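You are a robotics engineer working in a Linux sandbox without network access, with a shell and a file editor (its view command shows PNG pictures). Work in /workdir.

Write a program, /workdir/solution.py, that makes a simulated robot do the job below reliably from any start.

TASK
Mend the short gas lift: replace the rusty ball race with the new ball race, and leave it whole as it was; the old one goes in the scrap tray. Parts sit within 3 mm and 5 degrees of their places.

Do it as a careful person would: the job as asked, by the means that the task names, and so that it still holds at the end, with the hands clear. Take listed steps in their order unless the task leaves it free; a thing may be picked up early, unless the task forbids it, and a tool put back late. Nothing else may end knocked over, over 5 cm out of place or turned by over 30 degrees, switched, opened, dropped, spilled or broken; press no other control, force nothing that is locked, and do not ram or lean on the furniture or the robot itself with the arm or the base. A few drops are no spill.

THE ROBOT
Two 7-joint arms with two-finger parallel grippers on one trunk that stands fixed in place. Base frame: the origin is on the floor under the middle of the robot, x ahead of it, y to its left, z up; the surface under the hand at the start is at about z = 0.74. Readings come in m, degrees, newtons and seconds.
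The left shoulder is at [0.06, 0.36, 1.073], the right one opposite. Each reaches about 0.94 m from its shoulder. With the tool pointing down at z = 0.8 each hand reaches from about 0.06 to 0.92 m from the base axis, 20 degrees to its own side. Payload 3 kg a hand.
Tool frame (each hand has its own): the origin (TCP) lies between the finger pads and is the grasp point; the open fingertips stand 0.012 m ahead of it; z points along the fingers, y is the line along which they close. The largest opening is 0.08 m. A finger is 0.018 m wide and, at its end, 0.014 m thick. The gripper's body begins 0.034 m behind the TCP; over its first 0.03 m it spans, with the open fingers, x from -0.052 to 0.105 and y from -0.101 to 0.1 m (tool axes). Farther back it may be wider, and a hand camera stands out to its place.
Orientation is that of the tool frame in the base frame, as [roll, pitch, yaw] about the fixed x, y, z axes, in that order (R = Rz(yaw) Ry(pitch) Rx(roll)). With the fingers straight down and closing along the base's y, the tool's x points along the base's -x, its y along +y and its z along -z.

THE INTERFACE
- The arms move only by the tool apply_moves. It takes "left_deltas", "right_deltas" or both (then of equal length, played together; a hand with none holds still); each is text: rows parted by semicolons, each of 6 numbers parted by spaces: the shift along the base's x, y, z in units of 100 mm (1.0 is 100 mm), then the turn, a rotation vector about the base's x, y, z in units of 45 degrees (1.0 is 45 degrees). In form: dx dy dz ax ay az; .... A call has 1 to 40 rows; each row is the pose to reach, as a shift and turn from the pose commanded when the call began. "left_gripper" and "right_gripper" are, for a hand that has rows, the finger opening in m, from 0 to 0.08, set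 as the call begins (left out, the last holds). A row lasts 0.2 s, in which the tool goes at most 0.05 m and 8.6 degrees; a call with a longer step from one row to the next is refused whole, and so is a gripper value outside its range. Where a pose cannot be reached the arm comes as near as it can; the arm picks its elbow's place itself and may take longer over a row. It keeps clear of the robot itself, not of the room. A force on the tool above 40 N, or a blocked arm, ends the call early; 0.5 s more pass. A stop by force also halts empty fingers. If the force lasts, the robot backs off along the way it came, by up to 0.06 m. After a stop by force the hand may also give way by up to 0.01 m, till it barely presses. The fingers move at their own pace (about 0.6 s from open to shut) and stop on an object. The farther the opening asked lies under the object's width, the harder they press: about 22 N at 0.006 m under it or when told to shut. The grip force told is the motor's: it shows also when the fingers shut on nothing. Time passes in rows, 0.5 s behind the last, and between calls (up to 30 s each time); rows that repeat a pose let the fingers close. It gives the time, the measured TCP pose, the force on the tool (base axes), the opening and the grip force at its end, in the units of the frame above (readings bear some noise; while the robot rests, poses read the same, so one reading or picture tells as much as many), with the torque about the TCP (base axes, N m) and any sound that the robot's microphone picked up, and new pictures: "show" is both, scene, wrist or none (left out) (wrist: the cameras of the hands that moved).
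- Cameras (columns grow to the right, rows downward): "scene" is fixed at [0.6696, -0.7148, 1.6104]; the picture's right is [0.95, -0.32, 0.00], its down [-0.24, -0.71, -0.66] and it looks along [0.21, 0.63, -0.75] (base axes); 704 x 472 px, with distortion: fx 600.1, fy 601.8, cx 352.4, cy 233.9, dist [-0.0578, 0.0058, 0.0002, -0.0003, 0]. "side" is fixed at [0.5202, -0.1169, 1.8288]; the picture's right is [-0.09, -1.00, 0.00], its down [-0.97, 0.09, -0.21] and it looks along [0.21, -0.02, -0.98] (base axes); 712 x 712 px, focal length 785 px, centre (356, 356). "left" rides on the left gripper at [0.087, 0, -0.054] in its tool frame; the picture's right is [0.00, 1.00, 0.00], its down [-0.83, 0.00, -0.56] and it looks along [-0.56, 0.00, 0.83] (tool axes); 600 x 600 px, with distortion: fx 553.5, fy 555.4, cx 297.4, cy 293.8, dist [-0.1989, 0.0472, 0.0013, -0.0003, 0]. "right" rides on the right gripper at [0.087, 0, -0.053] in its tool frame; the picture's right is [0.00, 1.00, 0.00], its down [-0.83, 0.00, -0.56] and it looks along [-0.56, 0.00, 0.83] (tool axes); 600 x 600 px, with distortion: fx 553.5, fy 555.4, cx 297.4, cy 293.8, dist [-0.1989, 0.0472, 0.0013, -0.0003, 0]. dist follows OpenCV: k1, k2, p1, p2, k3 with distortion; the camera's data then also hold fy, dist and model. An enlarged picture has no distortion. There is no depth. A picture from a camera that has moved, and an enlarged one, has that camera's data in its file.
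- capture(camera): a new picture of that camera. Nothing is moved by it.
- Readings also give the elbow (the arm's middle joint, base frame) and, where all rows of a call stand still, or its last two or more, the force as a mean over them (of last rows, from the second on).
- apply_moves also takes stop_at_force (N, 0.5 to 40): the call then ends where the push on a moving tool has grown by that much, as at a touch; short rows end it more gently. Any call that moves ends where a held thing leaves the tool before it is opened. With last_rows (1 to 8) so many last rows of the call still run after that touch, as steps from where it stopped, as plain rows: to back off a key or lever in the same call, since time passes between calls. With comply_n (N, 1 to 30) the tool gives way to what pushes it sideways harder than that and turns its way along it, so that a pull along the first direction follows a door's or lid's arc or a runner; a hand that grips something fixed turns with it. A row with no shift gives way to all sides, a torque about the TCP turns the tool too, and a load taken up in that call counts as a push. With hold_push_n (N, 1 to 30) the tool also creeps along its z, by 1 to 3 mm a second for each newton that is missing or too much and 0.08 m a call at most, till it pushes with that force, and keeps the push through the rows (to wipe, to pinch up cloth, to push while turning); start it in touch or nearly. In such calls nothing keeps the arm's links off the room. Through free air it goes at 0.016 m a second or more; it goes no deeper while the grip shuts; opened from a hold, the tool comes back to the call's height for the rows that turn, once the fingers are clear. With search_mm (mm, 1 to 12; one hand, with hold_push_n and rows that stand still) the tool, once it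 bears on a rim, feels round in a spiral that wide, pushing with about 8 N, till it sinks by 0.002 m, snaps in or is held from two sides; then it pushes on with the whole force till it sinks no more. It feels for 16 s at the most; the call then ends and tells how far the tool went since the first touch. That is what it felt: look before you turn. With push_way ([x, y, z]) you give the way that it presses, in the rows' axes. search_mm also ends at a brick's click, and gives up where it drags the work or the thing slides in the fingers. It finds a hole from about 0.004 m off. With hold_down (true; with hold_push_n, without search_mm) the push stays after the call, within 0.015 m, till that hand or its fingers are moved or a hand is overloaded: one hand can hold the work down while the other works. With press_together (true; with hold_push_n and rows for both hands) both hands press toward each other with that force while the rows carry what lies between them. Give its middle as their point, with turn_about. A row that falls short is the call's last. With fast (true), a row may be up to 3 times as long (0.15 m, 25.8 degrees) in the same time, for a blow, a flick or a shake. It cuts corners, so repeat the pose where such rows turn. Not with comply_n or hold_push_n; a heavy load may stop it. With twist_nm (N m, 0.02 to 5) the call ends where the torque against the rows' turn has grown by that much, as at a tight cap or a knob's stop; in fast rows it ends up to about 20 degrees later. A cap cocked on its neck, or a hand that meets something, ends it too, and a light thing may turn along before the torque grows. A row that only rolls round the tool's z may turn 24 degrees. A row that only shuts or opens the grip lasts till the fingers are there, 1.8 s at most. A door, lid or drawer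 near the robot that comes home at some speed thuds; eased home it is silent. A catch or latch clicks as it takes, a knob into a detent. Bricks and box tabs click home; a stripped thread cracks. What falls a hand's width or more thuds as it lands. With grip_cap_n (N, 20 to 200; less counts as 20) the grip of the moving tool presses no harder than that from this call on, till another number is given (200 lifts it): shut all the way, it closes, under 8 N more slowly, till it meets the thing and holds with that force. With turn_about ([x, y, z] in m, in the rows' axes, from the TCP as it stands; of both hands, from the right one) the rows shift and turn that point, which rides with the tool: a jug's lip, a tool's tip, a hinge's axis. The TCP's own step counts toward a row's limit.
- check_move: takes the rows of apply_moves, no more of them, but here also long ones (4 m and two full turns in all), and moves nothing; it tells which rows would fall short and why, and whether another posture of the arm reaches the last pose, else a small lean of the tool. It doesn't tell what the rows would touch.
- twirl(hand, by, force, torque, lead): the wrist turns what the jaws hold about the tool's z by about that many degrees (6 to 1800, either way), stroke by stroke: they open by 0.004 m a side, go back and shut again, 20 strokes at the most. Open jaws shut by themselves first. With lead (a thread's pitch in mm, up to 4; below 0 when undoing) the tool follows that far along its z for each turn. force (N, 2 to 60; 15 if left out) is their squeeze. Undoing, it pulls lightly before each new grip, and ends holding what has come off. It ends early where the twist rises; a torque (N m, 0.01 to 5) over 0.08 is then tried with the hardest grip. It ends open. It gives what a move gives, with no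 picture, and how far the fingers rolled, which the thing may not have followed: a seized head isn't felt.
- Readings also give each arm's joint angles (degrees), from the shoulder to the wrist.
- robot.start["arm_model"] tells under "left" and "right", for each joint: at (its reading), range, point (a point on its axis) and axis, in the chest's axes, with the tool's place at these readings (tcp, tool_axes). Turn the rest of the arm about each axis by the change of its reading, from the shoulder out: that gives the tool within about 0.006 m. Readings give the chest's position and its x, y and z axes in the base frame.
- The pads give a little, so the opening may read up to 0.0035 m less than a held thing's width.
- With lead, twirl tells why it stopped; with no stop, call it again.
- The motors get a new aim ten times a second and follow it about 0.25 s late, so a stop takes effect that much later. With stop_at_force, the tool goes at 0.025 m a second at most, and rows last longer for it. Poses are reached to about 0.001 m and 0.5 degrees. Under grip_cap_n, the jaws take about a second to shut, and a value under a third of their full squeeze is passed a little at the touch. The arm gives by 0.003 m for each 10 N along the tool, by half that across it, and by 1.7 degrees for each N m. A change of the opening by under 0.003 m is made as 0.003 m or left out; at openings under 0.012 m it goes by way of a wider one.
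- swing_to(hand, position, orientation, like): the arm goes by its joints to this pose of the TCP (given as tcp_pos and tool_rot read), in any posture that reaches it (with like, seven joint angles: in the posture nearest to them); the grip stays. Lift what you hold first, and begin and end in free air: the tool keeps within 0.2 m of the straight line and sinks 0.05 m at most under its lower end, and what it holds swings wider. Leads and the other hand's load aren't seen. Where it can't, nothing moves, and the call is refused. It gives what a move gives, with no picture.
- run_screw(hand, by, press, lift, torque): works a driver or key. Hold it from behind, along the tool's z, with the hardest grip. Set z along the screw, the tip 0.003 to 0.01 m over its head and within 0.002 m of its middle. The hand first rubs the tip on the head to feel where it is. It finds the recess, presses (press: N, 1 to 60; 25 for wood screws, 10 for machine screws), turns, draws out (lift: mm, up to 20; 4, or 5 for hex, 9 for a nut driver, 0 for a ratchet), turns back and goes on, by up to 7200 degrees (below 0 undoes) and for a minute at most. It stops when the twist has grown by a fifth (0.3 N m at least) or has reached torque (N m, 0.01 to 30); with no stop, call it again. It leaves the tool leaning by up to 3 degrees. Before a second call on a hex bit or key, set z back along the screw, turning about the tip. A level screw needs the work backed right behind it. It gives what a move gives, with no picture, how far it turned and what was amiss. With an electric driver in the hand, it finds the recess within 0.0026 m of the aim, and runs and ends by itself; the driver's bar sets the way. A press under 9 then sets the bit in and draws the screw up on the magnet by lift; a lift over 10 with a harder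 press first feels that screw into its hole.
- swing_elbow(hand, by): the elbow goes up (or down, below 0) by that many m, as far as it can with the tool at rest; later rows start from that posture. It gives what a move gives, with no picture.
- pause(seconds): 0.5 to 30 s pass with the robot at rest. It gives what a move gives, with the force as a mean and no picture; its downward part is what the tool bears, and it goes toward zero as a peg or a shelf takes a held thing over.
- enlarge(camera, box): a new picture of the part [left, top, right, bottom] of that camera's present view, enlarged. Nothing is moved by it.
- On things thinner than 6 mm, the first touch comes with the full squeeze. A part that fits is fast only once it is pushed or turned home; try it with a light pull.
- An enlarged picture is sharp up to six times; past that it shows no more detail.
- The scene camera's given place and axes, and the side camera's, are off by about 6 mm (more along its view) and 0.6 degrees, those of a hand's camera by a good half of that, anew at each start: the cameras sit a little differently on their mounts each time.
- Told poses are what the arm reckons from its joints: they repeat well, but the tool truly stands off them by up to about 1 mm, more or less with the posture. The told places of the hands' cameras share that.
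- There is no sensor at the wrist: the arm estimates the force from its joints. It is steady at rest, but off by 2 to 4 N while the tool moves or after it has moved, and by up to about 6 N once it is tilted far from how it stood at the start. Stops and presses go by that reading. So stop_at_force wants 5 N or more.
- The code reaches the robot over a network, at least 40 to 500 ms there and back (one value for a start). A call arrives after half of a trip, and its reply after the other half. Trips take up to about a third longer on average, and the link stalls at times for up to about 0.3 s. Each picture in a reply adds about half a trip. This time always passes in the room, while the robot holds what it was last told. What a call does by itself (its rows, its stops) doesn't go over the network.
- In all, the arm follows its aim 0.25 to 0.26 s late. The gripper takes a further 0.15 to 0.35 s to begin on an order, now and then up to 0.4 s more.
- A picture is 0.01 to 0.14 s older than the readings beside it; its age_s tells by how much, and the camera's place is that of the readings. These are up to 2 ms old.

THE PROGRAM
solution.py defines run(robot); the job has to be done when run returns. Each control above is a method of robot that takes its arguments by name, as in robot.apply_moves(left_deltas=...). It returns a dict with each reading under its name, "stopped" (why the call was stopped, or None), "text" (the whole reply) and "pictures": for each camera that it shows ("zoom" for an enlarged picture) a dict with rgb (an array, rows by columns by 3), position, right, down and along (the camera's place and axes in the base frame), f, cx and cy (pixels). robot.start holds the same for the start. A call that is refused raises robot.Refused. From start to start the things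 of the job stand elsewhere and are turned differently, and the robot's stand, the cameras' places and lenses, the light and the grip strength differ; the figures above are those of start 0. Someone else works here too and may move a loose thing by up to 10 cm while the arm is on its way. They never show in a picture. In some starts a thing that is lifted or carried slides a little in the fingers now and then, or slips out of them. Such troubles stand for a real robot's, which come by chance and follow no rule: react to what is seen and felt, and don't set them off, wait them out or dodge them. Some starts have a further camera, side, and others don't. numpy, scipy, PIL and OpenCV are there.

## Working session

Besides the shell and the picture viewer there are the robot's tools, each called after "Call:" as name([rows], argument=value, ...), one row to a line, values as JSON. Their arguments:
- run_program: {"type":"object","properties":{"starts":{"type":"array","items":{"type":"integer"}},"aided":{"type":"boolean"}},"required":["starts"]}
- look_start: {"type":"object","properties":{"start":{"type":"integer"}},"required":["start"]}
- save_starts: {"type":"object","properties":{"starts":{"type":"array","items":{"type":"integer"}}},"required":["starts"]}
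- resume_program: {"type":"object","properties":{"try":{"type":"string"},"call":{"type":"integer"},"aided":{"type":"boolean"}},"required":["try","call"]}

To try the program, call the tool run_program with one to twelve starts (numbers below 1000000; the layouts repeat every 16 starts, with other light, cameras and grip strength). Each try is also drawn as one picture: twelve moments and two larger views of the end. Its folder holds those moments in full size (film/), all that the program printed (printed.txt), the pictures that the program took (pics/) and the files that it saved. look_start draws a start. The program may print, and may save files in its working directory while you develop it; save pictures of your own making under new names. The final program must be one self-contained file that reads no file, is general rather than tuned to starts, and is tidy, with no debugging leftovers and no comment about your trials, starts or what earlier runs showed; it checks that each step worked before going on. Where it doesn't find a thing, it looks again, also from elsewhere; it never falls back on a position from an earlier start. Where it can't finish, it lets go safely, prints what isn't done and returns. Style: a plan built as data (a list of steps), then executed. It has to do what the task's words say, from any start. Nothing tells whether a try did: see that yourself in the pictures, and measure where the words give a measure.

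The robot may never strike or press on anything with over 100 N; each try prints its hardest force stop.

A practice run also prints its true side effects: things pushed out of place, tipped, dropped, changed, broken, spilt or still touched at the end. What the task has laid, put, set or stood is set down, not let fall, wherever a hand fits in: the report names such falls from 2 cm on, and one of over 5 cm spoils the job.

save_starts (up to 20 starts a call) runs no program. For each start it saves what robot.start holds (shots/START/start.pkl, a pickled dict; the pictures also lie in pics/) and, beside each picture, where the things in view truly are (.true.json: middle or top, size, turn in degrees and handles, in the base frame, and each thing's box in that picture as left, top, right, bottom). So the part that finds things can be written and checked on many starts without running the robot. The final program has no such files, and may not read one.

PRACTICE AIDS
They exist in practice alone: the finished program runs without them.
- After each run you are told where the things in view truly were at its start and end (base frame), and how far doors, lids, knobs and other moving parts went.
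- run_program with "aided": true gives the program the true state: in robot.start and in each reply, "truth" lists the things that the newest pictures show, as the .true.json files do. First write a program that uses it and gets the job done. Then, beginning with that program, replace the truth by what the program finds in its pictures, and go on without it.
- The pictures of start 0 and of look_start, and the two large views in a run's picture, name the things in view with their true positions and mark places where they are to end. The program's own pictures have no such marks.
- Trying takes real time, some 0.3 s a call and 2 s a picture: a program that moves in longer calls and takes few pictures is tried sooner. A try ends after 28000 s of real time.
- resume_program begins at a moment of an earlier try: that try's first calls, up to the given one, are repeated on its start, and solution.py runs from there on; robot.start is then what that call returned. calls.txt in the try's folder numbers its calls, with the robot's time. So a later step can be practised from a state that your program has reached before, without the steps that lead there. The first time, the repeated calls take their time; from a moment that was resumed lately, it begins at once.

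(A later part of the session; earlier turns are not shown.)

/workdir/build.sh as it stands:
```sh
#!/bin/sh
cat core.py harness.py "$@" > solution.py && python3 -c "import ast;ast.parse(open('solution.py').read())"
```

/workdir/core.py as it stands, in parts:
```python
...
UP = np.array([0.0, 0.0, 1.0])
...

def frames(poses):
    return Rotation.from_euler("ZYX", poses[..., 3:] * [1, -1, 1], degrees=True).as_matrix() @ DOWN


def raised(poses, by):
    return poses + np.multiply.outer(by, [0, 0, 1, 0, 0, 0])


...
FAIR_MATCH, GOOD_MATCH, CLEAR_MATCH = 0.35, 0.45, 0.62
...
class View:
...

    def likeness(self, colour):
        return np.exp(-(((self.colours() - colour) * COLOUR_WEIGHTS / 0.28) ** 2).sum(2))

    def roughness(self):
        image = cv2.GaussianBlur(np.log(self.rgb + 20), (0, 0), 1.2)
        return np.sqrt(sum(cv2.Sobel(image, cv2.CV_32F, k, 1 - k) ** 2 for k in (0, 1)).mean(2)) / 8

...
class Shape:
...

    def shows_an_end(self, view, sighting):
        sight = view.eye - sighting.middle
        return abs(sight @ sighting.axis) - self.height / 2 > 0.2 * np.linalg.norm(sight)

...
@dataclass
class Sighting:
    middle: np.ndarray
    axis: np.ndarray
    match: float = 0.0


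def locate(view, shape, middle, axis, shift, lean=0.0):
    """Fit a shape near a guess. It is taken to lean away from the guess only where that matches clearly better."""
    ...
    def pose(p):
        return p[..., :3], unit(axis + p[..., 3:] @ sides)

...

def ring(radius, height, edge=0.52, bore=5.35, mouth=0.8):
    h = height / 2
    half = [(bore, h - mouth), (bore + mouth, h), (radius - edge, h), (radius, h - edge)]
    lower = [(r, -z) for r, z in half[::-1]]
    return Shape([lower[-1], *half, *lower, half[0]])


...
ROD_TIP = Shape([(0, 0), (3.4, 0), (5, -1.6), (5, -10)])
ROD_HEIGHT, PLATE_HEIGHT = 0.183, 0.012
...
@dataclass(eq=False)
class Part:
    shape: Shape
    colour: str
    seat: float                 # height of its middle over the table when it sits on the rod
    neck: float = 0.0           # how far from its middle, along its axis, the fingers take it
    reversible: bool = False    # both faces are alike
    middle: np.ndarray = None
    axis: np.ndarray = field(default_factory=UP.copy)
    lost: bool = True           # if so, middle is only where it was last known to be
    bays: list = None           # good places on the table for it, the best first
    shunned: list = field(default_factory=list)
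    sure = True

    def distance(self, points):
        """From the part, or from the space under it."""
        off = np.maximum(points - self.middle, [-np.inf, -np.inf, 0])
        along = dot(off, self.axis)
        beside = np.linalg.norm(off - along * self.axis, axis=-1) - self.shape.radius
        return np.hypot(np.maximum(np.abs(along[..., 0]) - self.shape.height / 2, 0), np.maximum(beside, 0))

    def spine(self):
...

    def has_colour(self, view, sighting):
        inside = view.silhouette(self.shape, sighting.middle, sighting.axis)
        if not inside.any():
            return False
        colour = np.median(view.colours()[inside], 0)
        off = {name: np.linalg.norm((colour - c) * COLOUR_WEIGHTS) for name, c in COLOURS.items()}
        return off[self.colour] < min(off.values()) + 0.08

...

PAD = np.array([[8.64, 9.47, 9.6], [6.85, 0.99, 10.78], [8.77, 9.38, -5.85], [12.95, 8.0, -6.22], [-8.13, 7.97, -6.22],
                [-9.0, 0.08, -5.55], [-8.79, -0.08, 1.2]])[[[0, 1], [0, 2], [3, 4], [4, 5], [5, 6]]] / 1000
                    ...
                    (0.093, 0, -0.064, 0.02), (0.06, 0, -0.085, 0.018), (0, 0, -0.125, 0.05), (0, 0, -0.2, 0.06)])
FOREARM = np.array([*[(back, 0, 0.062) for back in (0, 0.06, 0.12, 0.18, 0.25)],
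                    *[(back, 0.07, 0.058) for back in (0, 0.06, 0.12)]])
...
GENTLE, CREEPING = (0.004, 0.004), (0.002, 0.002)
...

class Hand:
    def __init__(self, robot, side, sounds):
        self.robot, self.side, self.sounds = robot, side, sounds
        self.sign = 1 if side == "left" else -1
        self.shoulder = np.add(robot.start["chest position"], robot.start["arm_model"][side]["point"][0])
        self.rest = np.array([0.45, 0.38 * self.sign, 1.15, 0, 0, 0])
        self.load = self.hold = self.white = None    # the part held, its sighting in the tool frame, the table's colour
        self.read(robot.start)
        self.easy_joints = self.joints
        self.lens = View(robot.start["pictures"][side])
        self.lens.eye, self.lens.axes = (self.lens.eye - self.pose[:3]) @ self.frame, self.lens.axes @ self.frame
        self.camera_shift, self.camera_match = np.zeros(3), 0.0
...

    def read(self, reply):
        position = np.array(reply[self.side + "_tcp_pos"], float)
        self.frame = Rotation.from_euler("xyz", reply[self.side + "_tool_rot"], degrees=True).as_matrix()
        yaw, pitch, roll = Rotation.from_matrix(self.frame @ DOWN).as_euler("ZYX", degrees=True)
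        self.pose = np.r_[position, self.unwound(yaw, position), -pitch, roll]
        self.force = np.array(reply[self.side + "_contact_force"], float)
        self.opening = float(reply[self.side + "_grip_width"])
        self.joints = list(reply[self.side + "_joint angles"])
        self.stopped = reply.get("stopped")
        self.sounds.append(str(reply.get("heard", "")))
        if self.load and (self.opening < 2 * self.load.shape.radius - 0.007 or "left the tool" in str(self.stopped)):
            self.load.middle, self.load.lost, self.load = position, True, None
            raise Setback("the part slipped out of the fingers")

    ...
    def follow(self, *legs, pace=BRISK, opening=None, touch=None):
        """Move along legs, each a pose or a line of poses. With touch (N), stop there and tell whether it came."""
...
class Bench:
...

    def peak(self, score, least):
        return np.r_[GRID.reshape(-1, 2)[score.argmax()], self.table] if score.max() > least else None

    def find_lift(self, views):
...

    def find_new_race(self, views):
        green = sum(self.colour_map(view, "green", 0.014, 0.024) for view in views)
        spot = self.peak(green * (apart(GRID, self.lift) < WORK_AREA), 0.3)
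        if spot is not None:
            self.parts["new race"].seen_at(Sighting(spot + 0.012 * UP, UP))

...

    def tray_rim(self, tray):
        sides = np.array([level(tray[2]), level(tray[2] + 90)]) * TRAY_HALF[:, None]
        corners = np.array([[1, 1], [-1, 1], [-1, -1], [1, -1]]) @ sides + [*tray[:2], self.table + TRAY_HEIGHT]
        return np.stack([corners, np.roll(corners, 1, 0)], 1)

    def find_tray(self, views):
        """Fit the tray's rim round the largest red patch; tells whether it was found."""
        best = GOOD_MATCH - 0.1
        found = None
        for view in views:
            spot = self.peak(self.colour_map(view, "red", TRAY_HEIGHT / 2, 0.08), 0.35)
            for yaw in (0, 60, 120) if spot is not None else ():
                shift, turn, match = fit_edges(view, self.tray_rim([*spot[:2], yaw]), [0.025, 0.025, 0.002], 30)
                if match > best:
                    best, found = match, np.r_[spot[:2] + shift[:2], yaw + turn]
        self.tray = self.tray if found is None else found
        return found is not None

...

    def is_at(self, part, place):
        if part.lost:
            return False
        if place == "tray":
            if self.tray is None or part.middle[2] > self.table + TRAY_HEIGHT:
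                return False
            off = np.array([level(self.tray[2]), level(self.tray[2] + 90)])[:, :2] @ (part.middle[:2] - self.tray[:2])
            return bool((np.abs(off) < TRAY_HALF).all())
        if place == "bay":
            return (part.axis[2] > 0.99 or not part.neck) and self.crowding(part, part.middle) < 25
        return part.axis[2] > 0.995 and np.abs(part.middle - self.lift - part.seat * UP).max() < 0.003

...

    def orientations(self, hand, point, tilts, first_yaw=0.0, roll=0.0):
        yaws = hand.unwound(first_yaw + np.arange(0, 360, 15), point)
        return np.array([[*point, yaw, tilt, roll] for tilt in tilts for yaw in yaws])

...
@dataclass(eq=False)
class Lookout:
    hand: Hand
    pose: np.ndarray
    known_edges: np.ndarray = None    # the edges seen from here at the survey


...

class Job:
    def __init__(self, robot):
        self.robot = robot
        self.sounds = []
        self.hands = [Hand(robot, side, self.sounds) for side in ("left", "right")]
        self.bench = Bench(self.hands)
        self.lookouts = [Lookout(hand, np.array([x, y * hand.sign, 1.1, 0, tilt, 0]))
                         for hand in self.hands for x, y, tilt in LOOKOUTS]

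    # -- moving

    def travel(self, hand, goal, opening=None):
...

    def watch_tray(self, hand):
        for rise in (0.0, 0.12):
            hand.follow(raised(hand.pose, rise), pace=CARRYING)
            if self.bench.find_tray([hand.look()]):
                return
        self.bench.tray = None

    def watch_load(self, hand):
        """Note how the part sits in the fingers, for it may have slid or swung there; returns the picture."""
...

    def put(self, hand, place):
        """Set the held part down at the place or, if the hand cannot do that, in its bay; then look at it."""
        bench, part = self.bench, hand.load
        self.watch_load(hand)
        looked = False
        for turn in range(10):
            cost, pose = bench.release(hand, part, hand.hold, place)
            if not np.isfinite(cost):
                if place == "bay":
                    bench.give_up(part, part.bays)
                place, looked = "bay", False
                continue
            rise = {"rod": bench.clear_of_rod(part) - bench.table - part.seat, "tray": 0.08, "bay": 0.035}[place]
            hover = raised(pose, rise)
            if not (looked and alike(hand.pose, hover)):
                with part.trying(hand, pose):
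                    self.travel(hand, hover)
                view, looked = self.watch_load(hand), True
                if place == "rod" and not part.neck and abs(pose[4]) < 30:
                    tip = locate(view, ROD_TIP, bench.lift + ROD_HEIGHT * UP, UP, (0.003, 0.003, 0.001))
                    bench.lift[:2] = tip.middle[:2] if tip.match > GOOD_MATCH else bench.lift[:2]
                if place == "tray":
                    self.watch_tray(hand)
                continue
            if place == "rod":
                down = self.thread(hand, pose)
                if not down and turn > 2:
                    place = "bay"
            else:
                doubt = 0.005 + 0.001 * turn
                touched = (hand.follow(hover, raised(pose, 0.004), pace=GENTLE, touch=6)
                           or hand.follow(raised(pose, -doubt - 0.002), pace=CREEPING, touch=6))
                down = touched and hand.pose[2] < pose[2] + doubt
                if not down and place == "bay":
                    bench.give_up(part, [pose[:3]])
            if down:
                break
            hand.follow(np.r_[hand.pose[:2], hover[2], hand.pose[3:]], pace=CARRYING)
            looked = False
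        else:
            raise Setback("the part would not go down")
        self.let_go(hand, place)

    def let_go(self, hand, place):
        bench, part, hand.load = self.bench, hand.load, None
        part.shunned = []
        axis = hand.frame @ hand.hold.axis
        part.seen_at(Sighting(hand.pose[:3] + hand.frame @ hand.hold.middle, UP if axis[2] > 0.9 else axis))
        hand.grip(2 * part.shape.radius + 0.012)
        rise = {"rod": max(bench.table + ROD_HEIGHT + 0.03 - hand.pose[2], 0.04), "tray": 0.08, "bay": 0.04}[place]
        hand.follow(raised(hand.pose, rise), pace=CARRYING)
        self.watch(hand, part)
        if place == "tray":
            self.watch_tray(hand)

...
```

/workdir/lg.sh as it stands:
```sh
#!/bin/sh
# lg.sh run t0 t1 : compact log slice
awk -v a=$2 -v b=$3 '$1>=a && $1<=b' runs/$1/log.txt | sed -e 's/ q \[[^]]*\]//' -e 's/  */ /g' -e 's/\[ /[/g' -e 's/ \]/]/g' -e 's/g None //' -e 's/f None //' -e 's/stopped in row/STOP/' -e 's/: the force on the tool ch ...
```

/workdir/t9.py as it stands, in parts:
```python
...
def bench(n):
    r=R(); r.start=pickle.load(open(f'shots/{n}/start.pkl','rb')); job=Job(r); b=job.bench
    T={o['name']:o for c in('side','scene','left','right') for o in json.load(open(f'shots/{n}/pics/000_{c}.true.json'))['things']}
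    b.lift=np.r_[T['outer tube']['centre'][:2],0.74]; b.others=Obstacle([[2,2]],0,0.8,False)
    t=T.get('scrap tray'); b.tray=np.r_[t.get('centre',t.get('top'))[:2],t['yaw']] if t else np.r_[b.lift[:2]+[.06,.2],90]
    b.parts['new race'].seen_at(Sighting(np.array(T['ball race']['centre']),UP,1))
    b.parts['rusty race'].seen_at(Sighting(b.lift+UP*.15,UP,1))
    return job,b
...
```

```bash
cd /workdir && python3 - <<'E'
s=open('core.py').read()
def rep(old,new):
    global s
    assert s.count(old)==1,(old,s.count(old))
    s=s.replace(old,new)
rep('''    def put(self, hand, place):
''','''    def lower(self, hand, hover, pose, doubt):
        """Lower the held part till it touches; tells whether that was within doubt of the height expected."""
        touched = (hand.follow(hover, raised(pose, 0.004), pace=GENTLE, touch=6)
                   or hand.follow(raised(pose, -doubt - 0.002), pace=CREEPING, touch=6))
        return touched and hand.pose[2] < pose[2] + doubt

    def put(self, hand, place):
''')
rep('''                view, looked = self.watch_load(hand), True
                if place == "rod" and not part.neck and abs(pose[4]) < 30:
                    tip = locate(view, ROD_TIP, bench.lift + ROD_HEIGHT * UP, UP, (0.003, 0.003, 0.001))
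                    bench.lift[:2] = tip.middle[:2] if tip.match > GOOD_MATCH else bench.lift[:2]
''','''                view, looked = self.watch_load(hand), True
                if place == "rod" and not part.neck and abs(pose[4]) < 30:
                    bench.find_rod_tip(view)
''')
rep('''                doubt = 0.005 + 0.001 * turn
                touched = (hand.follow(hover, raised(pose, 0.004), pace=GENTLE, touch=6)
                           or hand.follow(raised(pose, -doubt - 0.002), pace=CREEPING, touch=6))
                down = touched and hand.pose[2] < pose[2] + doubt
''','''                down = self.lower(hand, hover, pose, 0.005 + 0.001 * turn)
''')
rep('''    def tray_rim(self, tray):
''','''    def find_rod_tip(self, view):
        tip = locate(view, ROD_TIP, self.lift + ROD_HEIGHT * UP, UP, (0.003, 0.003, 0.001))
        if tip.match > GOOD_MATCH:
            self.lift[:2] = tip.middle[:2]

    def tray_rim(self, tray):
        """The four edges of the rim of a tray at (x, y, yaw)."""
''')
rep('''def frames(poses):
''','''def frames(poses):
    """The tool's axes, as columns, at these poses."""
''')
rep('''    def likeness(self, colour):
''','''    def likeness(self, colour):
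        """How near each pixel is to a colour, from 0 to 1."""
''')
rep('''    def roughness(self):
''','''    def roughness(self):
        """The change of log brightness per pixel."""
''')
rep('''    def shows_an_end(self, view, sighting):
''','''    def shows_an_end(self, view, sighting):
        """Whether one of the end faces is well in sight."""
''')
rep('''class Sighting:
    middle''','''class Sighting:
    """Where a shape is, and how well its outline matched the picture."""
    middle''')
rep('''def ring(radius, height, edge=0.52, bore=5.35, mouth=0.8):
''','''def ring(radius, height, edge=0.52, bore=5.35, mouth=0.8):
    """A ring with bevelled edges; sizes in mm."""
''')
rep('''class Part:
    shape''','''class Part:
    """A part of the lift, and what is known of it."""
    shape''')
rep('''    shunned: list = field(default_factory=list)
    sure = True
''','''    shunned: list = field(default_factory=list)    # hands and poses that have failed on it
    sure = True                 # as an obstacle
''')
rep('''    def has_colour(self, view, sighting):
''','''    def has_colour(self, view, sighting):
        """Whether the colour inside the sighting is about as near to the part's as to any other."""
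''')
rep('''PAD = np.array([[8.64''','''# In the tool frame: the edges of a finger pad, and balls (x, y, z, radius) that make up a finger and the gripper.
PAD = np.array([[8.64''')
rep('''FOREARM = np.array([*[(back, 0, 0.062)''','''# Balls that make up the forearm: back from the wrist, inward, radius.
FOREARM = np.array([*[(back, 0, 0.062)''')
rep('''class Hand:
    def __init__''','''class Hand:
    """One gripper with its arm and its camera."""

    def __init__''')
rep('''    def read(self, reply):
''','''    def read(self, reply):
        """Take in the readings of a reply, and notice if the load is gone."""
''')
rep('''    def peak(self, score, least):
''','''    def peak(self, score, least):
        """The spot on the table with the highest score, if that is high enough."""
''')
rep('''    def find_new_race(self, views):
''','''    def find_new_race(self, views):
        """The new race is the green patch near the lift."""
''')
rep('''    def is_at(self, part, place):
''','''    def is_at(self, part, place):
        """Whether the part was last seen in the tray, in a good bay or in its seat on the rod."""
''')
rep('''    def orientations(self, hand, point, tilts, first_yaw=0.0, roll=0.0):
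''','''    def orientations(self, hand, point, tilts, first_yaw=0.0, roll=0.0):
        """Poses at one point, with these tilts and all yaws."""
''')
rep('''class Lookout:
    hand''','''class Lookout:
    """A pose from which a hand's camera overlooks a stretch of the bench."""
    hand''')
rep('''class Job:
    def __init__''','''class Job:
    """The steps of the plan, and the looks and moves that they are made of."""

    def __init__''')
rep('''    def watch_tray(self, hand):
''','''    def watch_tray(self, hand):
        """Note where the tray under the hand is; if it is not seen from higher up either, it counts as lost."""
''')
rep('''    def let_go(self, hand, place):
''','''    def let_go(self, hand, place):
        """Open the fingers, rise, and look where the part has come to rest."""
''')
rep('''        best = GOOD_MATCH - 0.1
        found = None
''','''        best, found = FAIR_MATCH, None
''')
open('core.py','w').write(s)
E
awk 'length>120 {print FNR": "$0}' core.py; ./build.sh; python3 t21.py 2>&1 | cut -c1-220 | head -20
```

```text
0 [ 0.67 -0.12] [-3 12] [ 10 -30] [13 -2] [ 13 -36] | r0/0>60/0:0 r60/0>0/0:0 r0/0>15/0:0 r15/0>14/0:-1 l0/0>0/0:1 r0/15>15/15:6 r-15/0>15/0:0 r15/0>15/0:-1 r15/0>15/0:-1 r60/0>15/0:-0
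1 [0.66 0.03] [ -6 -13] [ 14 -30] [ 4 18] [  9 -35] | r0/0>0/0:-0 r0/0>0/0:-1 l0/0>0/0:-1 r0/0>0/0:-1 l-60/-20>75/-20:9 r0/0>0/0:1 r0/0>0/0:-1 l-15/0>-30/0:0 r0/0>0/0:-1 l-45/0>-30/0:-0
2 [ 0.66 -0.02] [-2 11] [ 14 -30] [12 -3] [  9 -35] | l0/0>-29/0:0 r0/0>0/0:-1 r0/5>29/5:2 r30/0>30/0:-1 l-30/0>-29/0:-1 r14/15>30/15:7 r0/0>30/0:0 r29/5>30/5:0 r29/0>30/0:-1 l-29/0>-30/0:-1
3 [0.66 0.08] [ -4 -13] [ 12 -29] [ 4 18] [ 14 -35] | l0/0>-44/0:-0 r0/0>0/0:-1 l-45/0>-44/0:-0 r0/0>0/0:-1 l-30/-20>75/-20:9 r14/20>30/20:6 r0/0>30/0:0 l-14/0>-30/0:0 r30/0>30/0:-1 r30/0>30/0:-1
4 [ 0.66 -0.02] [-4 13] [ 14 -30] [12  3] [  9 -35] | r0/0>45/0:-0 r45/0>45/0:-0 l-29/10>-30/10:3 r45/0>0/0:-0 l-29/0>-14/0:0 r44/0>0/0:0 r0/0>0/0:-1 l-15/5>-14/5:2 r0/0>0/0:-1 l-14/0>-14/0:-1
5 [0.67 0.08] [17 18] [ 12 -30] [12  3] [  9 -37] | l0/5>0/5:1 r0/0>0/0:-1 l0/0>-14/0:0 r0/0>0/0:-1 l-14/0>-15/0:-1 r15/10>30/10:3 r0/0>30/0:0 l-14/0>-14/0:-1 r30/0>30/0:-1 l-15/5>-14/5:1
6 [ 0.67 -0.03] [-3 12] [ 10 -30] [13  1] [ 15 -34] | l0/0>-29/0:0 r0/0>0/0:-1 r30/10>30/10:4 r30/0>0/0:0 l-30/0>-30/0:-1 r0/0>0/0:-1 r0/0>0/0:-1 r30/10>30/10:4 r0/0>30/0:0 l-29/0>-30/0:-1
7 [ 0.67 -0.07] [-3 12] [ 13 -30] [13  0] [ 10 -36] | l0/0>-30/0:0 r0/0>0/0:-1 r0/5>30/5:2 r30/0>29/0:-1 l-29/0>-29/0:-1 r30/0>30/0:-1 r29/0>30/0:-1 r30/5>30/5:1 r30/0>30/0:-1 l-30/0>-29/0:-1
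8 [0.72 0.07] [-3 13] [  8 -30] [ -4 -14] [ 10 -36] | l0/0>-15/0:-0 r30/5>0/5:1 l-15/0>-15/0:2 r30/5>0/5:1 l-15/0>-14/0:-1 r15/15>30/15:6 r30/10>30/10:2 l-15/0>-15/0:-1 r29/5>30/5:1 l-15/0>-15/0:-1
9 [0.66 0.02] [-2 12] [ 10 -30] [14  4] [ 15 -35] | l0/0>-29/0:0 r0/0>0/0:-1 l-29/5>-29/5:1 r0/0>0/0:-1 l-29/0>-30/0:-1 r15/20>30/20:7 r0/0>30/0:0 l-29/5>-29/5:1 r30/0>30/0:-1 l-29/0>-29/0:-1
10 [ 0.67 -0.12] [-3 12] [ 10 -30] [13 -1] [ 13 -36] | r0/0>60/0:0 r59/0>0/0:0 r0/0>30/0:1 r29/0>29/0:-1 l0/0>0/0:1 r30/0>29/0:-1 r29/0>29/0:-1 r30/0>29/0:-0 r29/0>29/0:-1 r60/0>29/0:-0
11 [ 0.66 -0.07] [-2 12] [  9 -30] [12 -3] [ 14 -35] | l0/0>-30/0:0 r0/0>0/0:-1 r0/0>15/0:0 r15/0>14/0:-1 l-30/0>-30/0:-1 r15/0>15/0:-1 r14/0>15/0:-1 r15/0>15/0:-1 r15/0>15/0:-1 l-30/0>-30/0:-1
12 [ 0.66 -0.03] [-2 12] [ 11 -30] [12 -3] [ 15 -35] | l0/0>-30/0:0 r0/0>0/0:-1 r0/5>30/5:2 r30/0>30/0:-1 l-30/0>-30/0:-1 r14/15>30/15:5 r0/0>30/0:0 r30/5>30/5:0 r30/0>30/0:-1 l-30/0>-30/0:-1
13 [0.67 0.03] [ -4 -13] [  9 -30] [13  3] [ 13 -35] | r0/0>30/0:-0 r29/0>30/0:-1 l0/5>-14/5:3 r29/0>30/0:-1 l-14/0>-15/0:-1 r30/0>29/0:-1 r30/0>29/0:-1 l-14/5>-14/5:2 r30/0>29/0:-1 r30/0>29/0:-1
14 [ 0.66 -0.02] [-2 11] [ 14 -30] [12 -3] [  9 -35] | l0/0>-29/0:0 r0/0>0/0:-1 r0/5>29/5:2 r30/0>30/0:-1 l-30/0>-30/0:-1 r30/0>30/0:-1 r30/0>30/0:-1 r29/5>30/5:0 r29/0>30/0:-1 l-29/0>-30/0:-1
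15 [ 0.66 -0.02] [-4 13] [ 14 -30] [12 -3] [  9 -35] | r0/0>45/0:-0 r44/0>44/0:-0 r44/5>45/5:1 r44/0>0/0:-0 l0/0>0/0:-1 r14/15>29/15:5 r0/0>29/0:0 r30/5>29/5:0 r29/0>29/0:-1 r45/0>29/0:-1
```

Call:
run_program(starts=[252,253,254,255,256,257,258,259,260,261,262,263])

```text
start 252: the program ran to its end; ended at 398 s after 199 calls; force stops 0; side effects: none; picture: runs/019_start252/film.png
truly, at the start (base frame, m): ball race middle [0.856, -0.183, 0.752], turned 88.0 degrees; outer tube middle [0.665, -0.025, 0.852], turned -90.0 degrees; thrust washer middle [0.665, -0.025, 0.908], turned -90.0 degrees; retaining cap middle [0.665, -0.025, 0.92], turned -90.0 degrees; scrap tray top [0.725, 0.175, 0.744], turned -90.0 degrees; scrap tray middle [0.725, 0.175, 0.753], turned -90.0 degrees
truly, at the end (base frame, m): ball race middle [0.665, -0.025, 0.89], turned 88.0 degrees; outer tube middle [0.665, -0.025, 0.852], turned -90.0 degrees; thrust washer middle [0.665, -0.026, 0.908], turned -159.0 degrees; retaining cap middle [0.665, -0.025, 0.92], turned -120.0 degrees; rusty ball race middle [0.723, 0.175, 0.748], turned -90.0 degrees; scrap tray top [0.725, 0.175, 0.744], turned -90.0 degrees
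  86.4 SETBACK the part slipped out of the fingers
  94.8 found top washer [ 0.8175 -0.1029  0.7455] [0. 0. 1.] 1s
 393.9 found rusty race [0.7225 0.1746 0.7465] [0. 0. 1.] 1s
The gas lift is whole again with the new race; the rusty one is in the scrap tray.
 398.3 end cpu 32

start 253: the program ran to its end; ended at 458 s after 211 calls; force stops 0; side effects: none; picture: runs/019_start253/film.png
truly, at the start (base frame, m): ball race middle [0.752, -0.096, 0.752], turned -84.0 degrees; outer tube middle [0.665, 0.025, 0.852], turned -90.0 degrees; thrust washer middle [0.665, 0.025, 0.908], turned -90.0 degrees; retaining cap middle [0.665, 0.025, 0.92], turned -90.0 degrees; scrap tray top [0.725, 0.225, 0.744], turned -90.0 degrees
truly, at the end (base frame, m): ball race middle [0.665, 0.025, 0.89], turned -144.0 degrees; outer tube middle [0.664, 0.025, 0.852], turned -104.0 degrees; thrust washer middle [0.665, 0.025, 0.908], turned -90.0 degrees; retaining cap middle [0.665, 0.025, 0.92], turned -120.0 degrees; rusty ball race middle [0.723, 0.225, 0.748], turned -90.0 degrees; scrap tray top [0.725, 0.225, 0.744], turned -90.0 degrees
 284.4 SETBACK the part slipped out of the fingers
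 293.9 found upper washer [ 0.7964 -0.3137  0.7407] [0. 0. 1.] 1s
 452.6 found rusty race [0.7212 0.2254 0.7481] [0. 0. 1.] 1s
The gas lift is whole again with the new race; the rusty one is in the scrap tray.
 457.5 end cpu 34

start 254: the program ran to its end; ended at 383 s after 188 calls; force stops 0; side effects: none; picture: runs/019_start254/film.png
truly, at the start (base frame, m): ball race middle [0.773, -0.195, 0.752], turned -112.0 degrees; outer tube middle [0.665, -0.025, 0.852], turned -90.0 degrees; thrust washer middle [0.665, -0.025, 0.908], turned -90.0 degrees; retaining cap middle [0.665, -0.025, 0.92], turned -90.0 degrees; scrap tray top [0.725, 0.175, 0.744], turned -90.0 degrees; scrap tray middle [0.725, 0.175, 0.753], turned -90.0 degrees
truly, at the end (base frame, m): ball race middle [0.665, -0.026, 0.89], turned -113.0 degrees; outer tube middle [0.665, -0.026, 0.852], turned -60.0 degrees; thrust washer middle [0.665, -0.025, 0.908], turned -90.0 degrees; retaining cap middle [0.665, -0.025, 0.92], turned -120.0 degrees; rusty ball race middle [0.724, 0.175, 0.748], turned -90.0 degrees; scrap tray top [0.725, 0.175, 0.744], turned -90.0 degrees
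 378.7 found rusty race [0.7244 0.1761 0.7475] [0. 0. 1.] 1s
The gas lift is whole again with the new race; the rusty one is in the scrap tray.
 382.7 end cpu 32

start 255: the program ran to its end; ended at 394 s after 187 calls; force stops 0; side effects: none; picture: runs/019_start255/film.png
truly, at the start (base frame, m): ball race middle [0.867, -0.19, 0.752], turned -77.0 degrees; outer tube middle [0.665, -0.025, 0.852], turned -90.0 degrees; thrust washer middle [0.665, -0.025, 0.908], turned -90.0 degrees; retaining cap middle [0.665, -0.025, 0.92], turned -90.0 degrees; scrap tray top [0.725, 0.175, 0.744], turned -90.0 degrees
truly, at the end (base frame, m): ball race middle [0.665, -0.025, 0.89], turned -66.0 degrees; outer tube middle [0.665, -0.025, 0.852], turned -60.0 degrees; thrust washer middle [0.665, -0.025, 0.908], turned -82.0 degrees; retaining cap middle [0.665, -0.025, 0.92], turned -121.0 degrees; rusty ball race middle [0.724, 0.174, 0.748], turned -90.0 degrees; scrap tray top [0.725, 0.175, 0.744], turned -90.0 degrees
 389.3 found rusty race [0.7248 0.174  0.7476] [0. 0. 1.] 1s
The gas lift is whole again with the new race; the rusty one is in the scrap tray.
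 393.7 end cpu 31

start 256: the program ran to its end; ended at 356 s after 186 calls; force stops 0; side effects: none; picture: runs/019_start256/film.png
truly, at the start (base frame, m): ball race middle [0.882, -0.292, 0.752], turned 151.0 degrees; outer tube middle [0.665, -0.125, 0.852], turned -90.0 degrees; thrust washer middle [0.665, -0.125, 0.908], turned -90.0 degrees; retaining cap middle [0.665, -0.125, 0.92], turned -90.0 degrees; scrap tray top [0.725, 0.075, 0.744], turned -90.0 degrees; scrap tray middle [0.725, 0.075, 0.753], turned -90.0 degrees
truly, at the end (base frame, m): ball race middle [0.665, -0.126, 0.89], turned 157.0 degrees; outer tube middle [0.664, -0.125, 0.852], turned -60.0 degrees; thrust washer middle [0.665, -0.125, 0.908], turned -98.0 degrees; retaining cap middle [0.665, -0.125, 0.92], turned -23.0 degrees; rusty ball race middle [0.723, 0.075, 0.748], turned -90.0 degrees; scrap tray top [0.725, 0.075, 0.744], turned -90.0 degrees
  47.7 SETBACK the part slipped out of the fingers
  56.1 found cap [ 0.6522 -0.0407  0.7474] [0.54 0.84 0.07] 7s
 352.6 found rusty race [0.7235 0.0753 0.7473] [0. 0. 1.] 1s
The gas lift is whole again with the new race; the rusty one is in the scrap tray.
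 356.2 end cpu 37

start 257: the program ran to its end; ended at 411 s after 192 calls; force stops 0; side effects: none; picture: runs/019_start257/film.png
truly, at the start (base frame, m): ball race middle [0.796, -0.126, 0.752], turned 69.0 degrees; outer tube middle [0.665, 0.025, 0.852], turned -90.0 degrees; thrust washer middle [0.665, 0.025, 0.908], turned -90.0 degrees; retaining cap middle [0.665, 0.025, 0.92], turned -90.0 degrees; scrap tray top [0.772, 0.065, 0.744], turned 98.0 degrees
truly, at the end (base frame, m): ball race middle [0.665, 0.025, 0.89], turned 69.0 degrees; outer tube middle [0.666, 0.025, 0.852], turned -90.0 degrees; thrust washer middle [0.665, 0.025, 0.908], turned -89.0 degrees; retaining cap middle [0.665, 0.025, 0.92], turned -90.0 degrees; rusty ball race middle [0.768, 0.083, 0.748], turned -2.0 degrees; scrap tray top [0.772, 0.065, 0.744], turned 98.0 degrees
 243.3 SETBACK the part is not where it was
 258.8 found upper washer [ 0.7189 -0.3462  0.7432] [0. 0. 1.] 1s
 406.4 found rusty race [0.7705 0.0834 0.7491] [0. 0. 1.] 1s
The gas lift is whole again with the new race; the rusty one is in the scrap tray.
 410.6 end cpu 39

start 258: the program ran to its end; ended at 376 s after 184 calls; force stops 0; side effects: none; picture: runs/019_start258/film.png
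truly, at the start (base frame, m): ball race middle [0.874, -0.194, 0.752], turned -25.0 degrees; outer tube middle [0.665, -0.025, 0.852], turned -90.0 degrees; thrust washer middle [0.665, -0.025, 0.908], turned -90.0 degrees; retaining cap middle [0.665, -0.025, 0.92], turned -90.0 degrees; scrap tray top [0.725, 0.175, 0.744], turned -90.0 degrees
truly, at the end (base frame, m): ball race middle [0.665, -0.025, 0.89], turned -25.0 degrees; outer tube middle [0.664, -0.025, 0.852], turned -60.0 degrees; thrust washer middle [0.665, -0.026, 0.908], turned -81.0 degrees; retaining cap middle [0.665, -0.025, 0.92], turned -138.0 degrees; rusty ball race middle [0.724, 0.175, 0.748], turned -79.0 degrees; scrap tray top [0.725, 0.175, 0.744], turned -90.0 degrees
 371.7 found rusty race [0.7248 0.1723 0.747 ] [0. 0. 1.] 1s
The gas lift is whole again with the new race; the rusty one is in the scrap tray.
 375.9 end cpu 31

start 259: the program ran to its end; ended at 749 s after 208 calls; force stops 0; side effects: gl tube on the floor; picture: runs/019_start259/film.png
truly, at the start (base frame, m): ball race middle [0.844, -0.091, 0.752], turned 151.0 degrees; outer tube middle [0.665, 0.075, 0.852], turned -90.0 degrees; thrust washer middle [0.665, 0.075, 0.908], turned -90.0 degrees; retaining cap middle [0.665, 0.075, 0.92], turned -90.0 degrees; scrap tray top [0.795, 0.104, 0.744], turned -19.0 degrees
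truly, at the end (base frame, m): rubber buffer middle [0.665, 0.075, 0.867], turned -90.0 degrees; thrust washer middle [0.665, 0.075, 0.882], turned -90.0 degrees; ball race middle [0.844, -0.091, 0.752], turned 151.0 degrees; thrust washer middle [0.665, 0.075, 0.897], turned -90.0 degrees; outer tube middle [-0.064, 0.539, 0.025], turned -165.0 degrees; thrust washer middle [0.71, -0.047, 0.754], turned -96.0 degrees; retaining cap middle [0.623, -0.052, 0.747], turned -135.0 degrees; rusty ball race middle [0.665, 0.075, 0.89], turned -90.0 degrees; scrap tray top [0.795, 0.104, 0.744], turned -19.0 degrees
  80.8 SETBACK the part slipped out of the fingers
  88.3 found top washer [ 0.7099 -0.0465  0.7542] [0.11 0.18 0.98] 1s
 111.8 SETBACK the part slipped out of the fingers
 119.3 found tube [0.7684 0.2205 0.7741] [1.   0.08 0.02] 10s
 213.7 SETBACK the part would not go down
 262.6 SETBACK the part slipped out of the fingers
 693.8 STUCK the part is nowhere to be seen
Could not take the outer tube off: the part is nowhere to be seen.
Not done: take the outer tube off; take the upper washer off; put the rusty race in the scrap tray; fit the new race; fit the upper washer; fit the outer tube; fit the top washer; set the cap on the rod; press the cap home; see that the rusty race is still in the tray
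 749.2 end cpu 475

start 260: the program ran to its end; ended at 410 s after 206 calls; force stops 0; side effects: none; picture: runs/019_start260/film.png
truly, at the start (base frame, m): ball race middle [0.705, -0.14, 0.752], turned 168.0 degrees; outer tube middle [0.665, -0.025, 0.852], turned -90.0 degrees; thrust washer middle [0.665, -0.025, 0.908], turned -90.0 degrees; retaining cap middle [0.665, -0.025, 0.92], turned -90.0 degrees; scrap tray top [0.725, 0.175, 0.744], turned -90.0 degrees
truly, at the end (base frame, m): ball race middle [0.665, -0.025, 0.89], turned 94.0 degrees; outer tube middle [0.665, -0.026, 0.852], turned -89.0 degrees; thrust washer middle [0.665, -0.026, 0.908], turned -103.0 degrees; retaining cap middle [0.665, -0.025, 0.92], turned -120.0 degrees; rusty ball race middle [0.724, 0.175, 0.748], turned -90.0 degrees; scrap tray top [0.725, 0.175, 0.744], turned -90.0 degrees
 222.9 SETBACK the part slipped out of the fingers
 232.1 found new race [ 0.6963 -0.1095  0.7447] [0. 0. 1.] 1s
 406.2 found rusty race [0.726  0.1767 0.7487] [0. 0. 1.] 1s
The gas lift is whole again with the new race; the rusty one is in the scrap tray.
 409.8 end cpu 34

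start 261: the program ran to its end; ended at 508 s after 240 calls; force stops 0; side effects: none; picture: runs/019_start261/film.png
truly, at the start (base frame, m): ball race middle [0.812, -0.085, 0.752], turned -35.0 degrees; outer tube middle [0.665, 0.075, 0.852], turned -90.0 degrees; thrust washer middle [0.665, 0.075, 0.908], turned -90.0 degrees; retaining cap middle [0.665, 0.075, 0.92], turned -90.0 degrees; scrap tray top [0.725, 0.275, 0.744], turned -90.0 degrees
truly, at the end (base frame, m): ball race middle [0.665, 0.075, 0.89], turned -20.0 degrees; outer tube middle [0.665, 0.075, 0.852], turned -119.0 degrees; thrust washer middle [0.665, 0.075, 0.908], turned -90.0 degrees; retaining cap middle [0.665, 0.075, 0.92], turned -105.0 degrees; rusty ball race middle [0.724, 0.274, 0.748], turned -90.0 degrees; scrap tray top [0.725, 0.275, 0.744], turned -90.0 degrees
 147.1 SETBACK the part slipped out of the fingers
 155.3 found upper washer [0.6834 0.0159 0.7503] [-0.01 -0.63  0.78] 7s
 177.6 SETBACK a finger met something
 201.4 SETBACK a finger met something
 257.9 SETBACK a finger met something
 260.3 DRAG upper washer [0.6838 0.0164 0.7499] [-0.   -0.62  0.79]
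 283.3 SETBACK the part is not where it was
 299.6 found upper washer [0.6842 0.0065 0.742 ] [0. 0. 1.] 1s
 505.4 found rusty race [0.7236 0.2731 0.7472] [0. 0. 1.] 1s
The gas lift is whole again with the new race; the rusty one is in the scrap tray.
 508.3 end cpu 51

start 262: the program ran to its end; ended at 409 s after 191 calls; force stops 0; side effects: none; picture: runs/019_start262/film.png
truly, at the start (base frame, m): ball race middle [0.764, -0.176, 0.752], turned -168.0 degrees; outer tube middle [0.665, -0.025, 0.852], turned -90.0 degrees; thrust washer middle [0.665, -0.025, 0.908], turned -90.0 degrees; retaining cap middle [0.665, -0.025, 0.92], turned -90.0 degrees; scrap tray top [0.725, 0.175, 0.744], turned -90.0 degrees
truly, at the end (base frame, m): ball race middle [0.665, -0.026, 0.89], turned 142.0 degrees; outer tube middle [0.665, -0.025, 0.852], turned -90.0 degrees; thrust washer middle [0.665, -0.025, 0.908], turned -90.0 degrees; retaining cap middle [0.665, -0.025, 0.92], turned -122.0 degrees; rusty ball race middle [0.723, 0.175, 0.748], turned -89.0 degrees; scrap tray top [0.725, 0.175, 0.744], turned -90.0 degrees
 404.2 found rusty race [0.7228 0.176  0.7489] [0. 0. 1.] 1s
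The gas lift is whole again with the new race; the rusty one is in the scrap tray.
 408.8 end cpu 31

start 263: the program ran to its end; ended at 358 s after 182 calls; force stops 0; side effects: none; picture: runs/019_start263/film.png
truly, at the start (base frame, m): ball race middle [0.726, -0.223, 0.752], turned 147.0 degrees; outer tube middle [0.665, -0.075, 0.852], turned -90.0 degrees; thrust washer middle [0.665, -0.075, 0.908], turned -90.0 degrees; retaining cap middle [0.665, -0.075, 0.92], turned -90.0 degrees; scrap tray top [0.725, 0.125, 0.744], turned -90.0 degrees; scrap tray middle [0.725, 0.125, 0.753], turned -90.0 degrees
truly, at the end (base frame, m): ball race middle [0.665, -0.075, 0.89], turned 148.0 degrees; outer tube middle [0.665, -0.075, 0.852], turned -60.0 degrees; thrust washer middle [0.665, -0.075, 0.908], turned -89.0 degrees; retaining cap middle [0.665, -0.075, 0.92], turned -121.0 degrees; rusty ball race middle [0.724, 0.125, 0.748], turned -89.0 degrees; scrap tray top [0.725, 0.125, 0.744], turned -90.0 degrees
 353.9 found rusty race [0.7237 0.1268 0.7467] [0. 0. 1.] 1s
The gas lift is whole again with the new race; the rusty one is in the scrap tray.
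 358.0 end cpu 30
```

```bash
cd /workdir && ./lg.sh 019_start259 100 265 175 | grep -v "suspect" | awk '!/fit v/ || /m 0\.[4-9]/' | head -110
```

```text
 100.1 l n 15 f 7 [0.6654 0.0756 0.8969] [180. 0. 180.] F [-1.3, 0.6, 0.7] w 0.0683 
 101.8 l n 1 g 0.0 [0.6654 0.0753 0.8971] [-180. -0. -180.] F [-2.5, 0.8, 0.2] w 0.0499 
 102.7 l n 2 [0.6654 0.0753 0.8971] [-180. -0. -180.] F [-2.4, 0.8, 0.2] w 0.0499 
 106.9 l n 18 [0.6658 0.0758 1.0372] [-180. -0. -180.] F [-0.6, 0.0, -1.8] w 0.0499 
 106.9 PUT tube bay bay [0.704 0.252 0.7401]
 106.9 fit v19 TUBE [0.6658 0.0761 0.9918] [0.01 -0. 1.] m 0.67 d [0.4 0.5 -0.4] col [0.03 -0.01 -1.22] 0.6s
 111.8 l n 21 [0.6981 0.2271 0.8749] [-180. 0. 180.] F [-0.2, 0.2, 0.8] w 0.0299 STOP 18 (left hand): the held thing left the tool; the commanded pose is now the 
 111.8 SETBACK the part slipped out of the fingers
 113.0 l n 1 g 0.0399 [0.6982 0.2274 0.8746] [-180. 0. 180.] F [-0.1, 0.0, 0.6] w 0.0398 
 114.3 l n 4 [0.6976 0.2275 0.9147] [-180. 0. 180.] F [-0.3, 0.3, -1.0] w 0.0398 
 114.3 SEARCH tube [0.6981 0.2271 0.8749]
 119.3 l n 9 g 0.08 [0.5704 0.3497 1.1003] [180. 0. 180.] F [-2.0, 0.4, -0.4] w 0.0798 
 119.3 fit v21 TUBE [0.7684 0.2205 0.7741] [1. 0.08 0.02] m 0.53 d [35.1 -0.1 3.1] col [0.06 -0.08 -1.31] 0.6s
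 119.3 fit v21 TUBE [0.7684 0.2223 0.7736] [0.99 0.15 0.01] m 0.40 d [35.1 1.7 2.6] col [0.06 -0.08 -1.31] 0.6s
 119.3 fit v21 TUBE [0.7607 0.1877 0.7725] [-0.06 0.95 -0.32] m 0.52 d [27.4 -33. 1.5] col [0.08 -0.09 -0.9] 0.6s
 119.3 fit v21 TUBE [0.7615 0.1914 0.7801] [-0.1 0.95 -0.29] m 0.42 d [28.3 -29.2 9.1] col [0.07 -0.09 -0.87] 0.6s
 119.3 fit v21 TUBE [0.7166 0.2614 0.803] [0.06 -0.9 0.43] m 0.53 d [2.8 30.4 2.1] col [0. -0. -0.68] 0.6s
 119.3 found tube [0.7684 0.2205 0.7741] [1. 0.08 0.02] 10s
 119.3 TAKE tube bay [0.7684 0.2205 0.7741] [0.9965 0.0808 0.0196]
 119.3 plan tube bay left [0.7684 0.2205 0.7741 -175.3643 15. 0.] 2.1s
 139.7 l n 34 g 0.0679 [0.7686 0.2205 0.8143] [-180. 15. 5.] F [-0.3, -0.1, -0.8] w 0.0679 
 139.7 fit v22 TUBE [0.7763 0.2149 0.7663] [1. 0.06 -0.01] m 0.45 d [7.9 -5.6 -7.8] col [0.03 -0.05 -1.37] 0.7s
 139.7 plan tube bay left [0.7763 0.2149 0.7663 -176.5616 15. 0.] 1.9s
 146.0 l n 11 g 0.0679 [0.7762 0.2146 0.8068] [180. 15. 3.] F [-0.4, -1.1, -0.3] w 0.0679 
 146.0 fit v23 TUBE [0.7756 0.2142 0.7648] [1. 0.07 -0.] m 0.72 d [-0.6 -0.7 -1.6] col [0.04 -0.05 -1.54] 0.6s
 146.0 plan tube bay left [0.7756 0.2142 0.7648 -176.1207 15. 0.] 2.0s
 151.8 l n 12 f 7 [0.7753 0.2144 0.7643] [180. 15. 4.] F [-1.4, -0.4, 1.4] w 0.0679 
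 153.5 l n 1 g 0.0 [0.7752 0.2146 0.764] [180. 15. 4.] F [-1.1, -0.4, 1.3] w 0.0495 
 154.5 l n 2 [0.7752 0.2146 0.764] [180. 15. 4.] F [-1.3, -0.9, 1.4] w 0.0495 
 156.0 l n 5 [0.7757 0.215 0.7989] [180. 15. 4.] F [-0.3, 0.5, -2.3] w 0.0495 
 156.0 PUT tube bay bay [0.704 0.252 0.74]
 156.0 fit v24 TUBE [0.776 0.2141 0.7997] [1. 0.07 -0.] m 0.73 d [0.3 -0.9 0.8] col [0.03 -0.03 -1.29] 0.8s
 161.6 l n 20 [0.7037 0.2523 0.831] [-179. -66. 44.] F [-2.7, 4.9, -2.8] w 0.0495 
 161.6 fit v25 TUBE [0.7042 0.2515 0.8315] [0.11 0.1 0.99] m 0.74 d [0.4 0.4 0.1] col [0.06 -0.1 -1.37] 0.8s
 164.8 l n 9 f 6 [0.7035 0.2526 0.81] [180. -66. 45.] F [-3.6, 5.7, -2.0] w 0.0497 STOP 8 (left hand) touch
 165.9 l n 2 [0.7031 0.2535 0.8308] [180. -66. 46.] F [-3.3, 5.3, -3.1] w 0.0497 
 174.6 l n 40 [0.748 0.2684 0.8307] [179. -66. -111.] F [1.9, -1.7, -3.0] w 0.0497 
 176.9 l n 9 [0.7847 0.2673 0.8308] [-179. -66. -60.] F [3.0, 1.0, -2.6] w 0.0497 
 182.9 l n 9 f 6 [0.7858 0.2689 0.8099] [-179. -66. -60.] F [4.2, -0.4, -2.0] w 0.0497 STOP 9 (left hand) touch
 184.0 l n 2 [0.7851 0.2686 0.8303] [-180. -66. -60.] F [3.6, 0.8, -3.8] w 0.0497 
 187.9 l n 16 [0.64 0.2032 0.8299] [180. -66. -135.] F [1.6, -1.8, -1.6] w 0.0497 
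 193.8 l n 9 f 6 [0.6409 0.2035 0.81] [180. -66. -135.] F [0.8, -2.9, -0.7] w 0.0497 STOP 8 (left hand) touch
 194.9 l n 2 [0.6406 0.2034 0.8303] [180. -66. -135.] F [1.0, -0.7, -2.9] w 0.0497 
 197.7 l n 11 [0.657 0.2992 0.8305] [180. -66. -120.] F [2.1, -0.7, -1.4] w 0.0497 
 203.4 l n 9 f 6 [0.6564 0.2995 0.81] [-179. -66. -121.] F [2.9, 0.5, 0.3] w 0.0497 STOP 9 (left hand) touch
 204.4 l n 2 [0.6569 0.2995 0.8309] [-179. -66. -121.] F [2.6, 0.4, -3.9] w 0.0497 
 207.3 l n 11 [0.7368 0.332 0.8299] [180. -66. -60.] F [2.6, 1.3, -3.1] w 0.0497 
 212.6 l n 9 f 6 [0.7369 0.3327 0.8098] [-179. -66. -61.] F [3.4, 1.2, -2.2] w 0.0497 STOP 9 (left hand) touch
 213.7 l n 2 [0.7367 0.3325 0.8305] [-179. -66. -61.] F [3.0, 2.1, -2.6] w 0.0497 
 213.7 SETBACK the part would not go down
 215.0 l n 4 [0.7365 0.3322 0.8705] [-179. -66. -61.] F [4.7, 0.9, -4.1] w 0.0497 
 215.0 PUT tube bay bay [0.864 0.252 0.74]
 222.0 l n 16 [0.8648 0.2529 0.8305] [179. -66. -59.] F [3.0, 1.2, -3.4] w 0.0497 
 227.6 l n 9 f 6 [0.8659 0.2525 0.8097] [-179. -66. -61.] F [2.2, 1.4, -1.2] w 0.0497 STOP 9 (left hand) touch
 228.7 l n 2 [0.8654 0.2525 0.8306] [-179. -66. -60.] F [2.9, 2.0, -4.0] w 0.0497 
 231.3 l n 10 [0.817 0.3321 0.8301] [179. -66. -59.] F [3.3, 0.3, -3.0] w 0.0497 
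 236.7 l n 9 f 6 [0.8174 0.3325 0.8097] [180. -66. -60.] F [2.2, 0.2, -2.4] w 0.0497 STOP 9 (left hand) touch
 237.8 l n 2 [0.8166 0.3315 0.83] [-180. -66. -61.] F [6.0, 1.6, -2.9] w 0.0497 
 241.8 l n 17 [0.7205 0.1885 0.8319] [-180. -66. -75.] F [4.0, 2.5, 2.2] w 0.0499 
 245.8 l n 9 f 6 [0.7207 0.1882 0.8319] [180. -66. -75.] F [3.3, 2.4, -0.4] w 0.0499 STOP 3 (left hand) touch
 246.7 l n 1 [0.7216 0.1883 0.8318] [179. -66. -74.] F [2.1, 0.9, 1.8] w 0.0499 
 251.1 l n 19 [0.6094 0.3468 0.8318] [-179. -67. -76.] F [4.4, -0.2, 6.3] w 0.0499 
 255.2 l n 9 f 6 [0.6089 0.3481 0.832] [180. -66. -75.] F [3.7, -1.7, -1.7] w 0.0499 STOP 3 (left hand) touch
 256.0 l n 1 [0.6085 0.3494 0.8319] [180. -66. -74.] F [3.8, -2.8, 1.4] w 0.0499 
 262.6 l n 40 [0.5995 0.0492 0.9586] [-180. -66. -91.] F [3.7, 0.1, -1.2] w 0.0317 STOP 31 (left hand): the held thing left the tool; the commanded pose is now the thud 
 262.6 SETBACK the part slipped out of the fingers
 262.6 SEARCH tube [0.5995 0.0492 0.9586]
```

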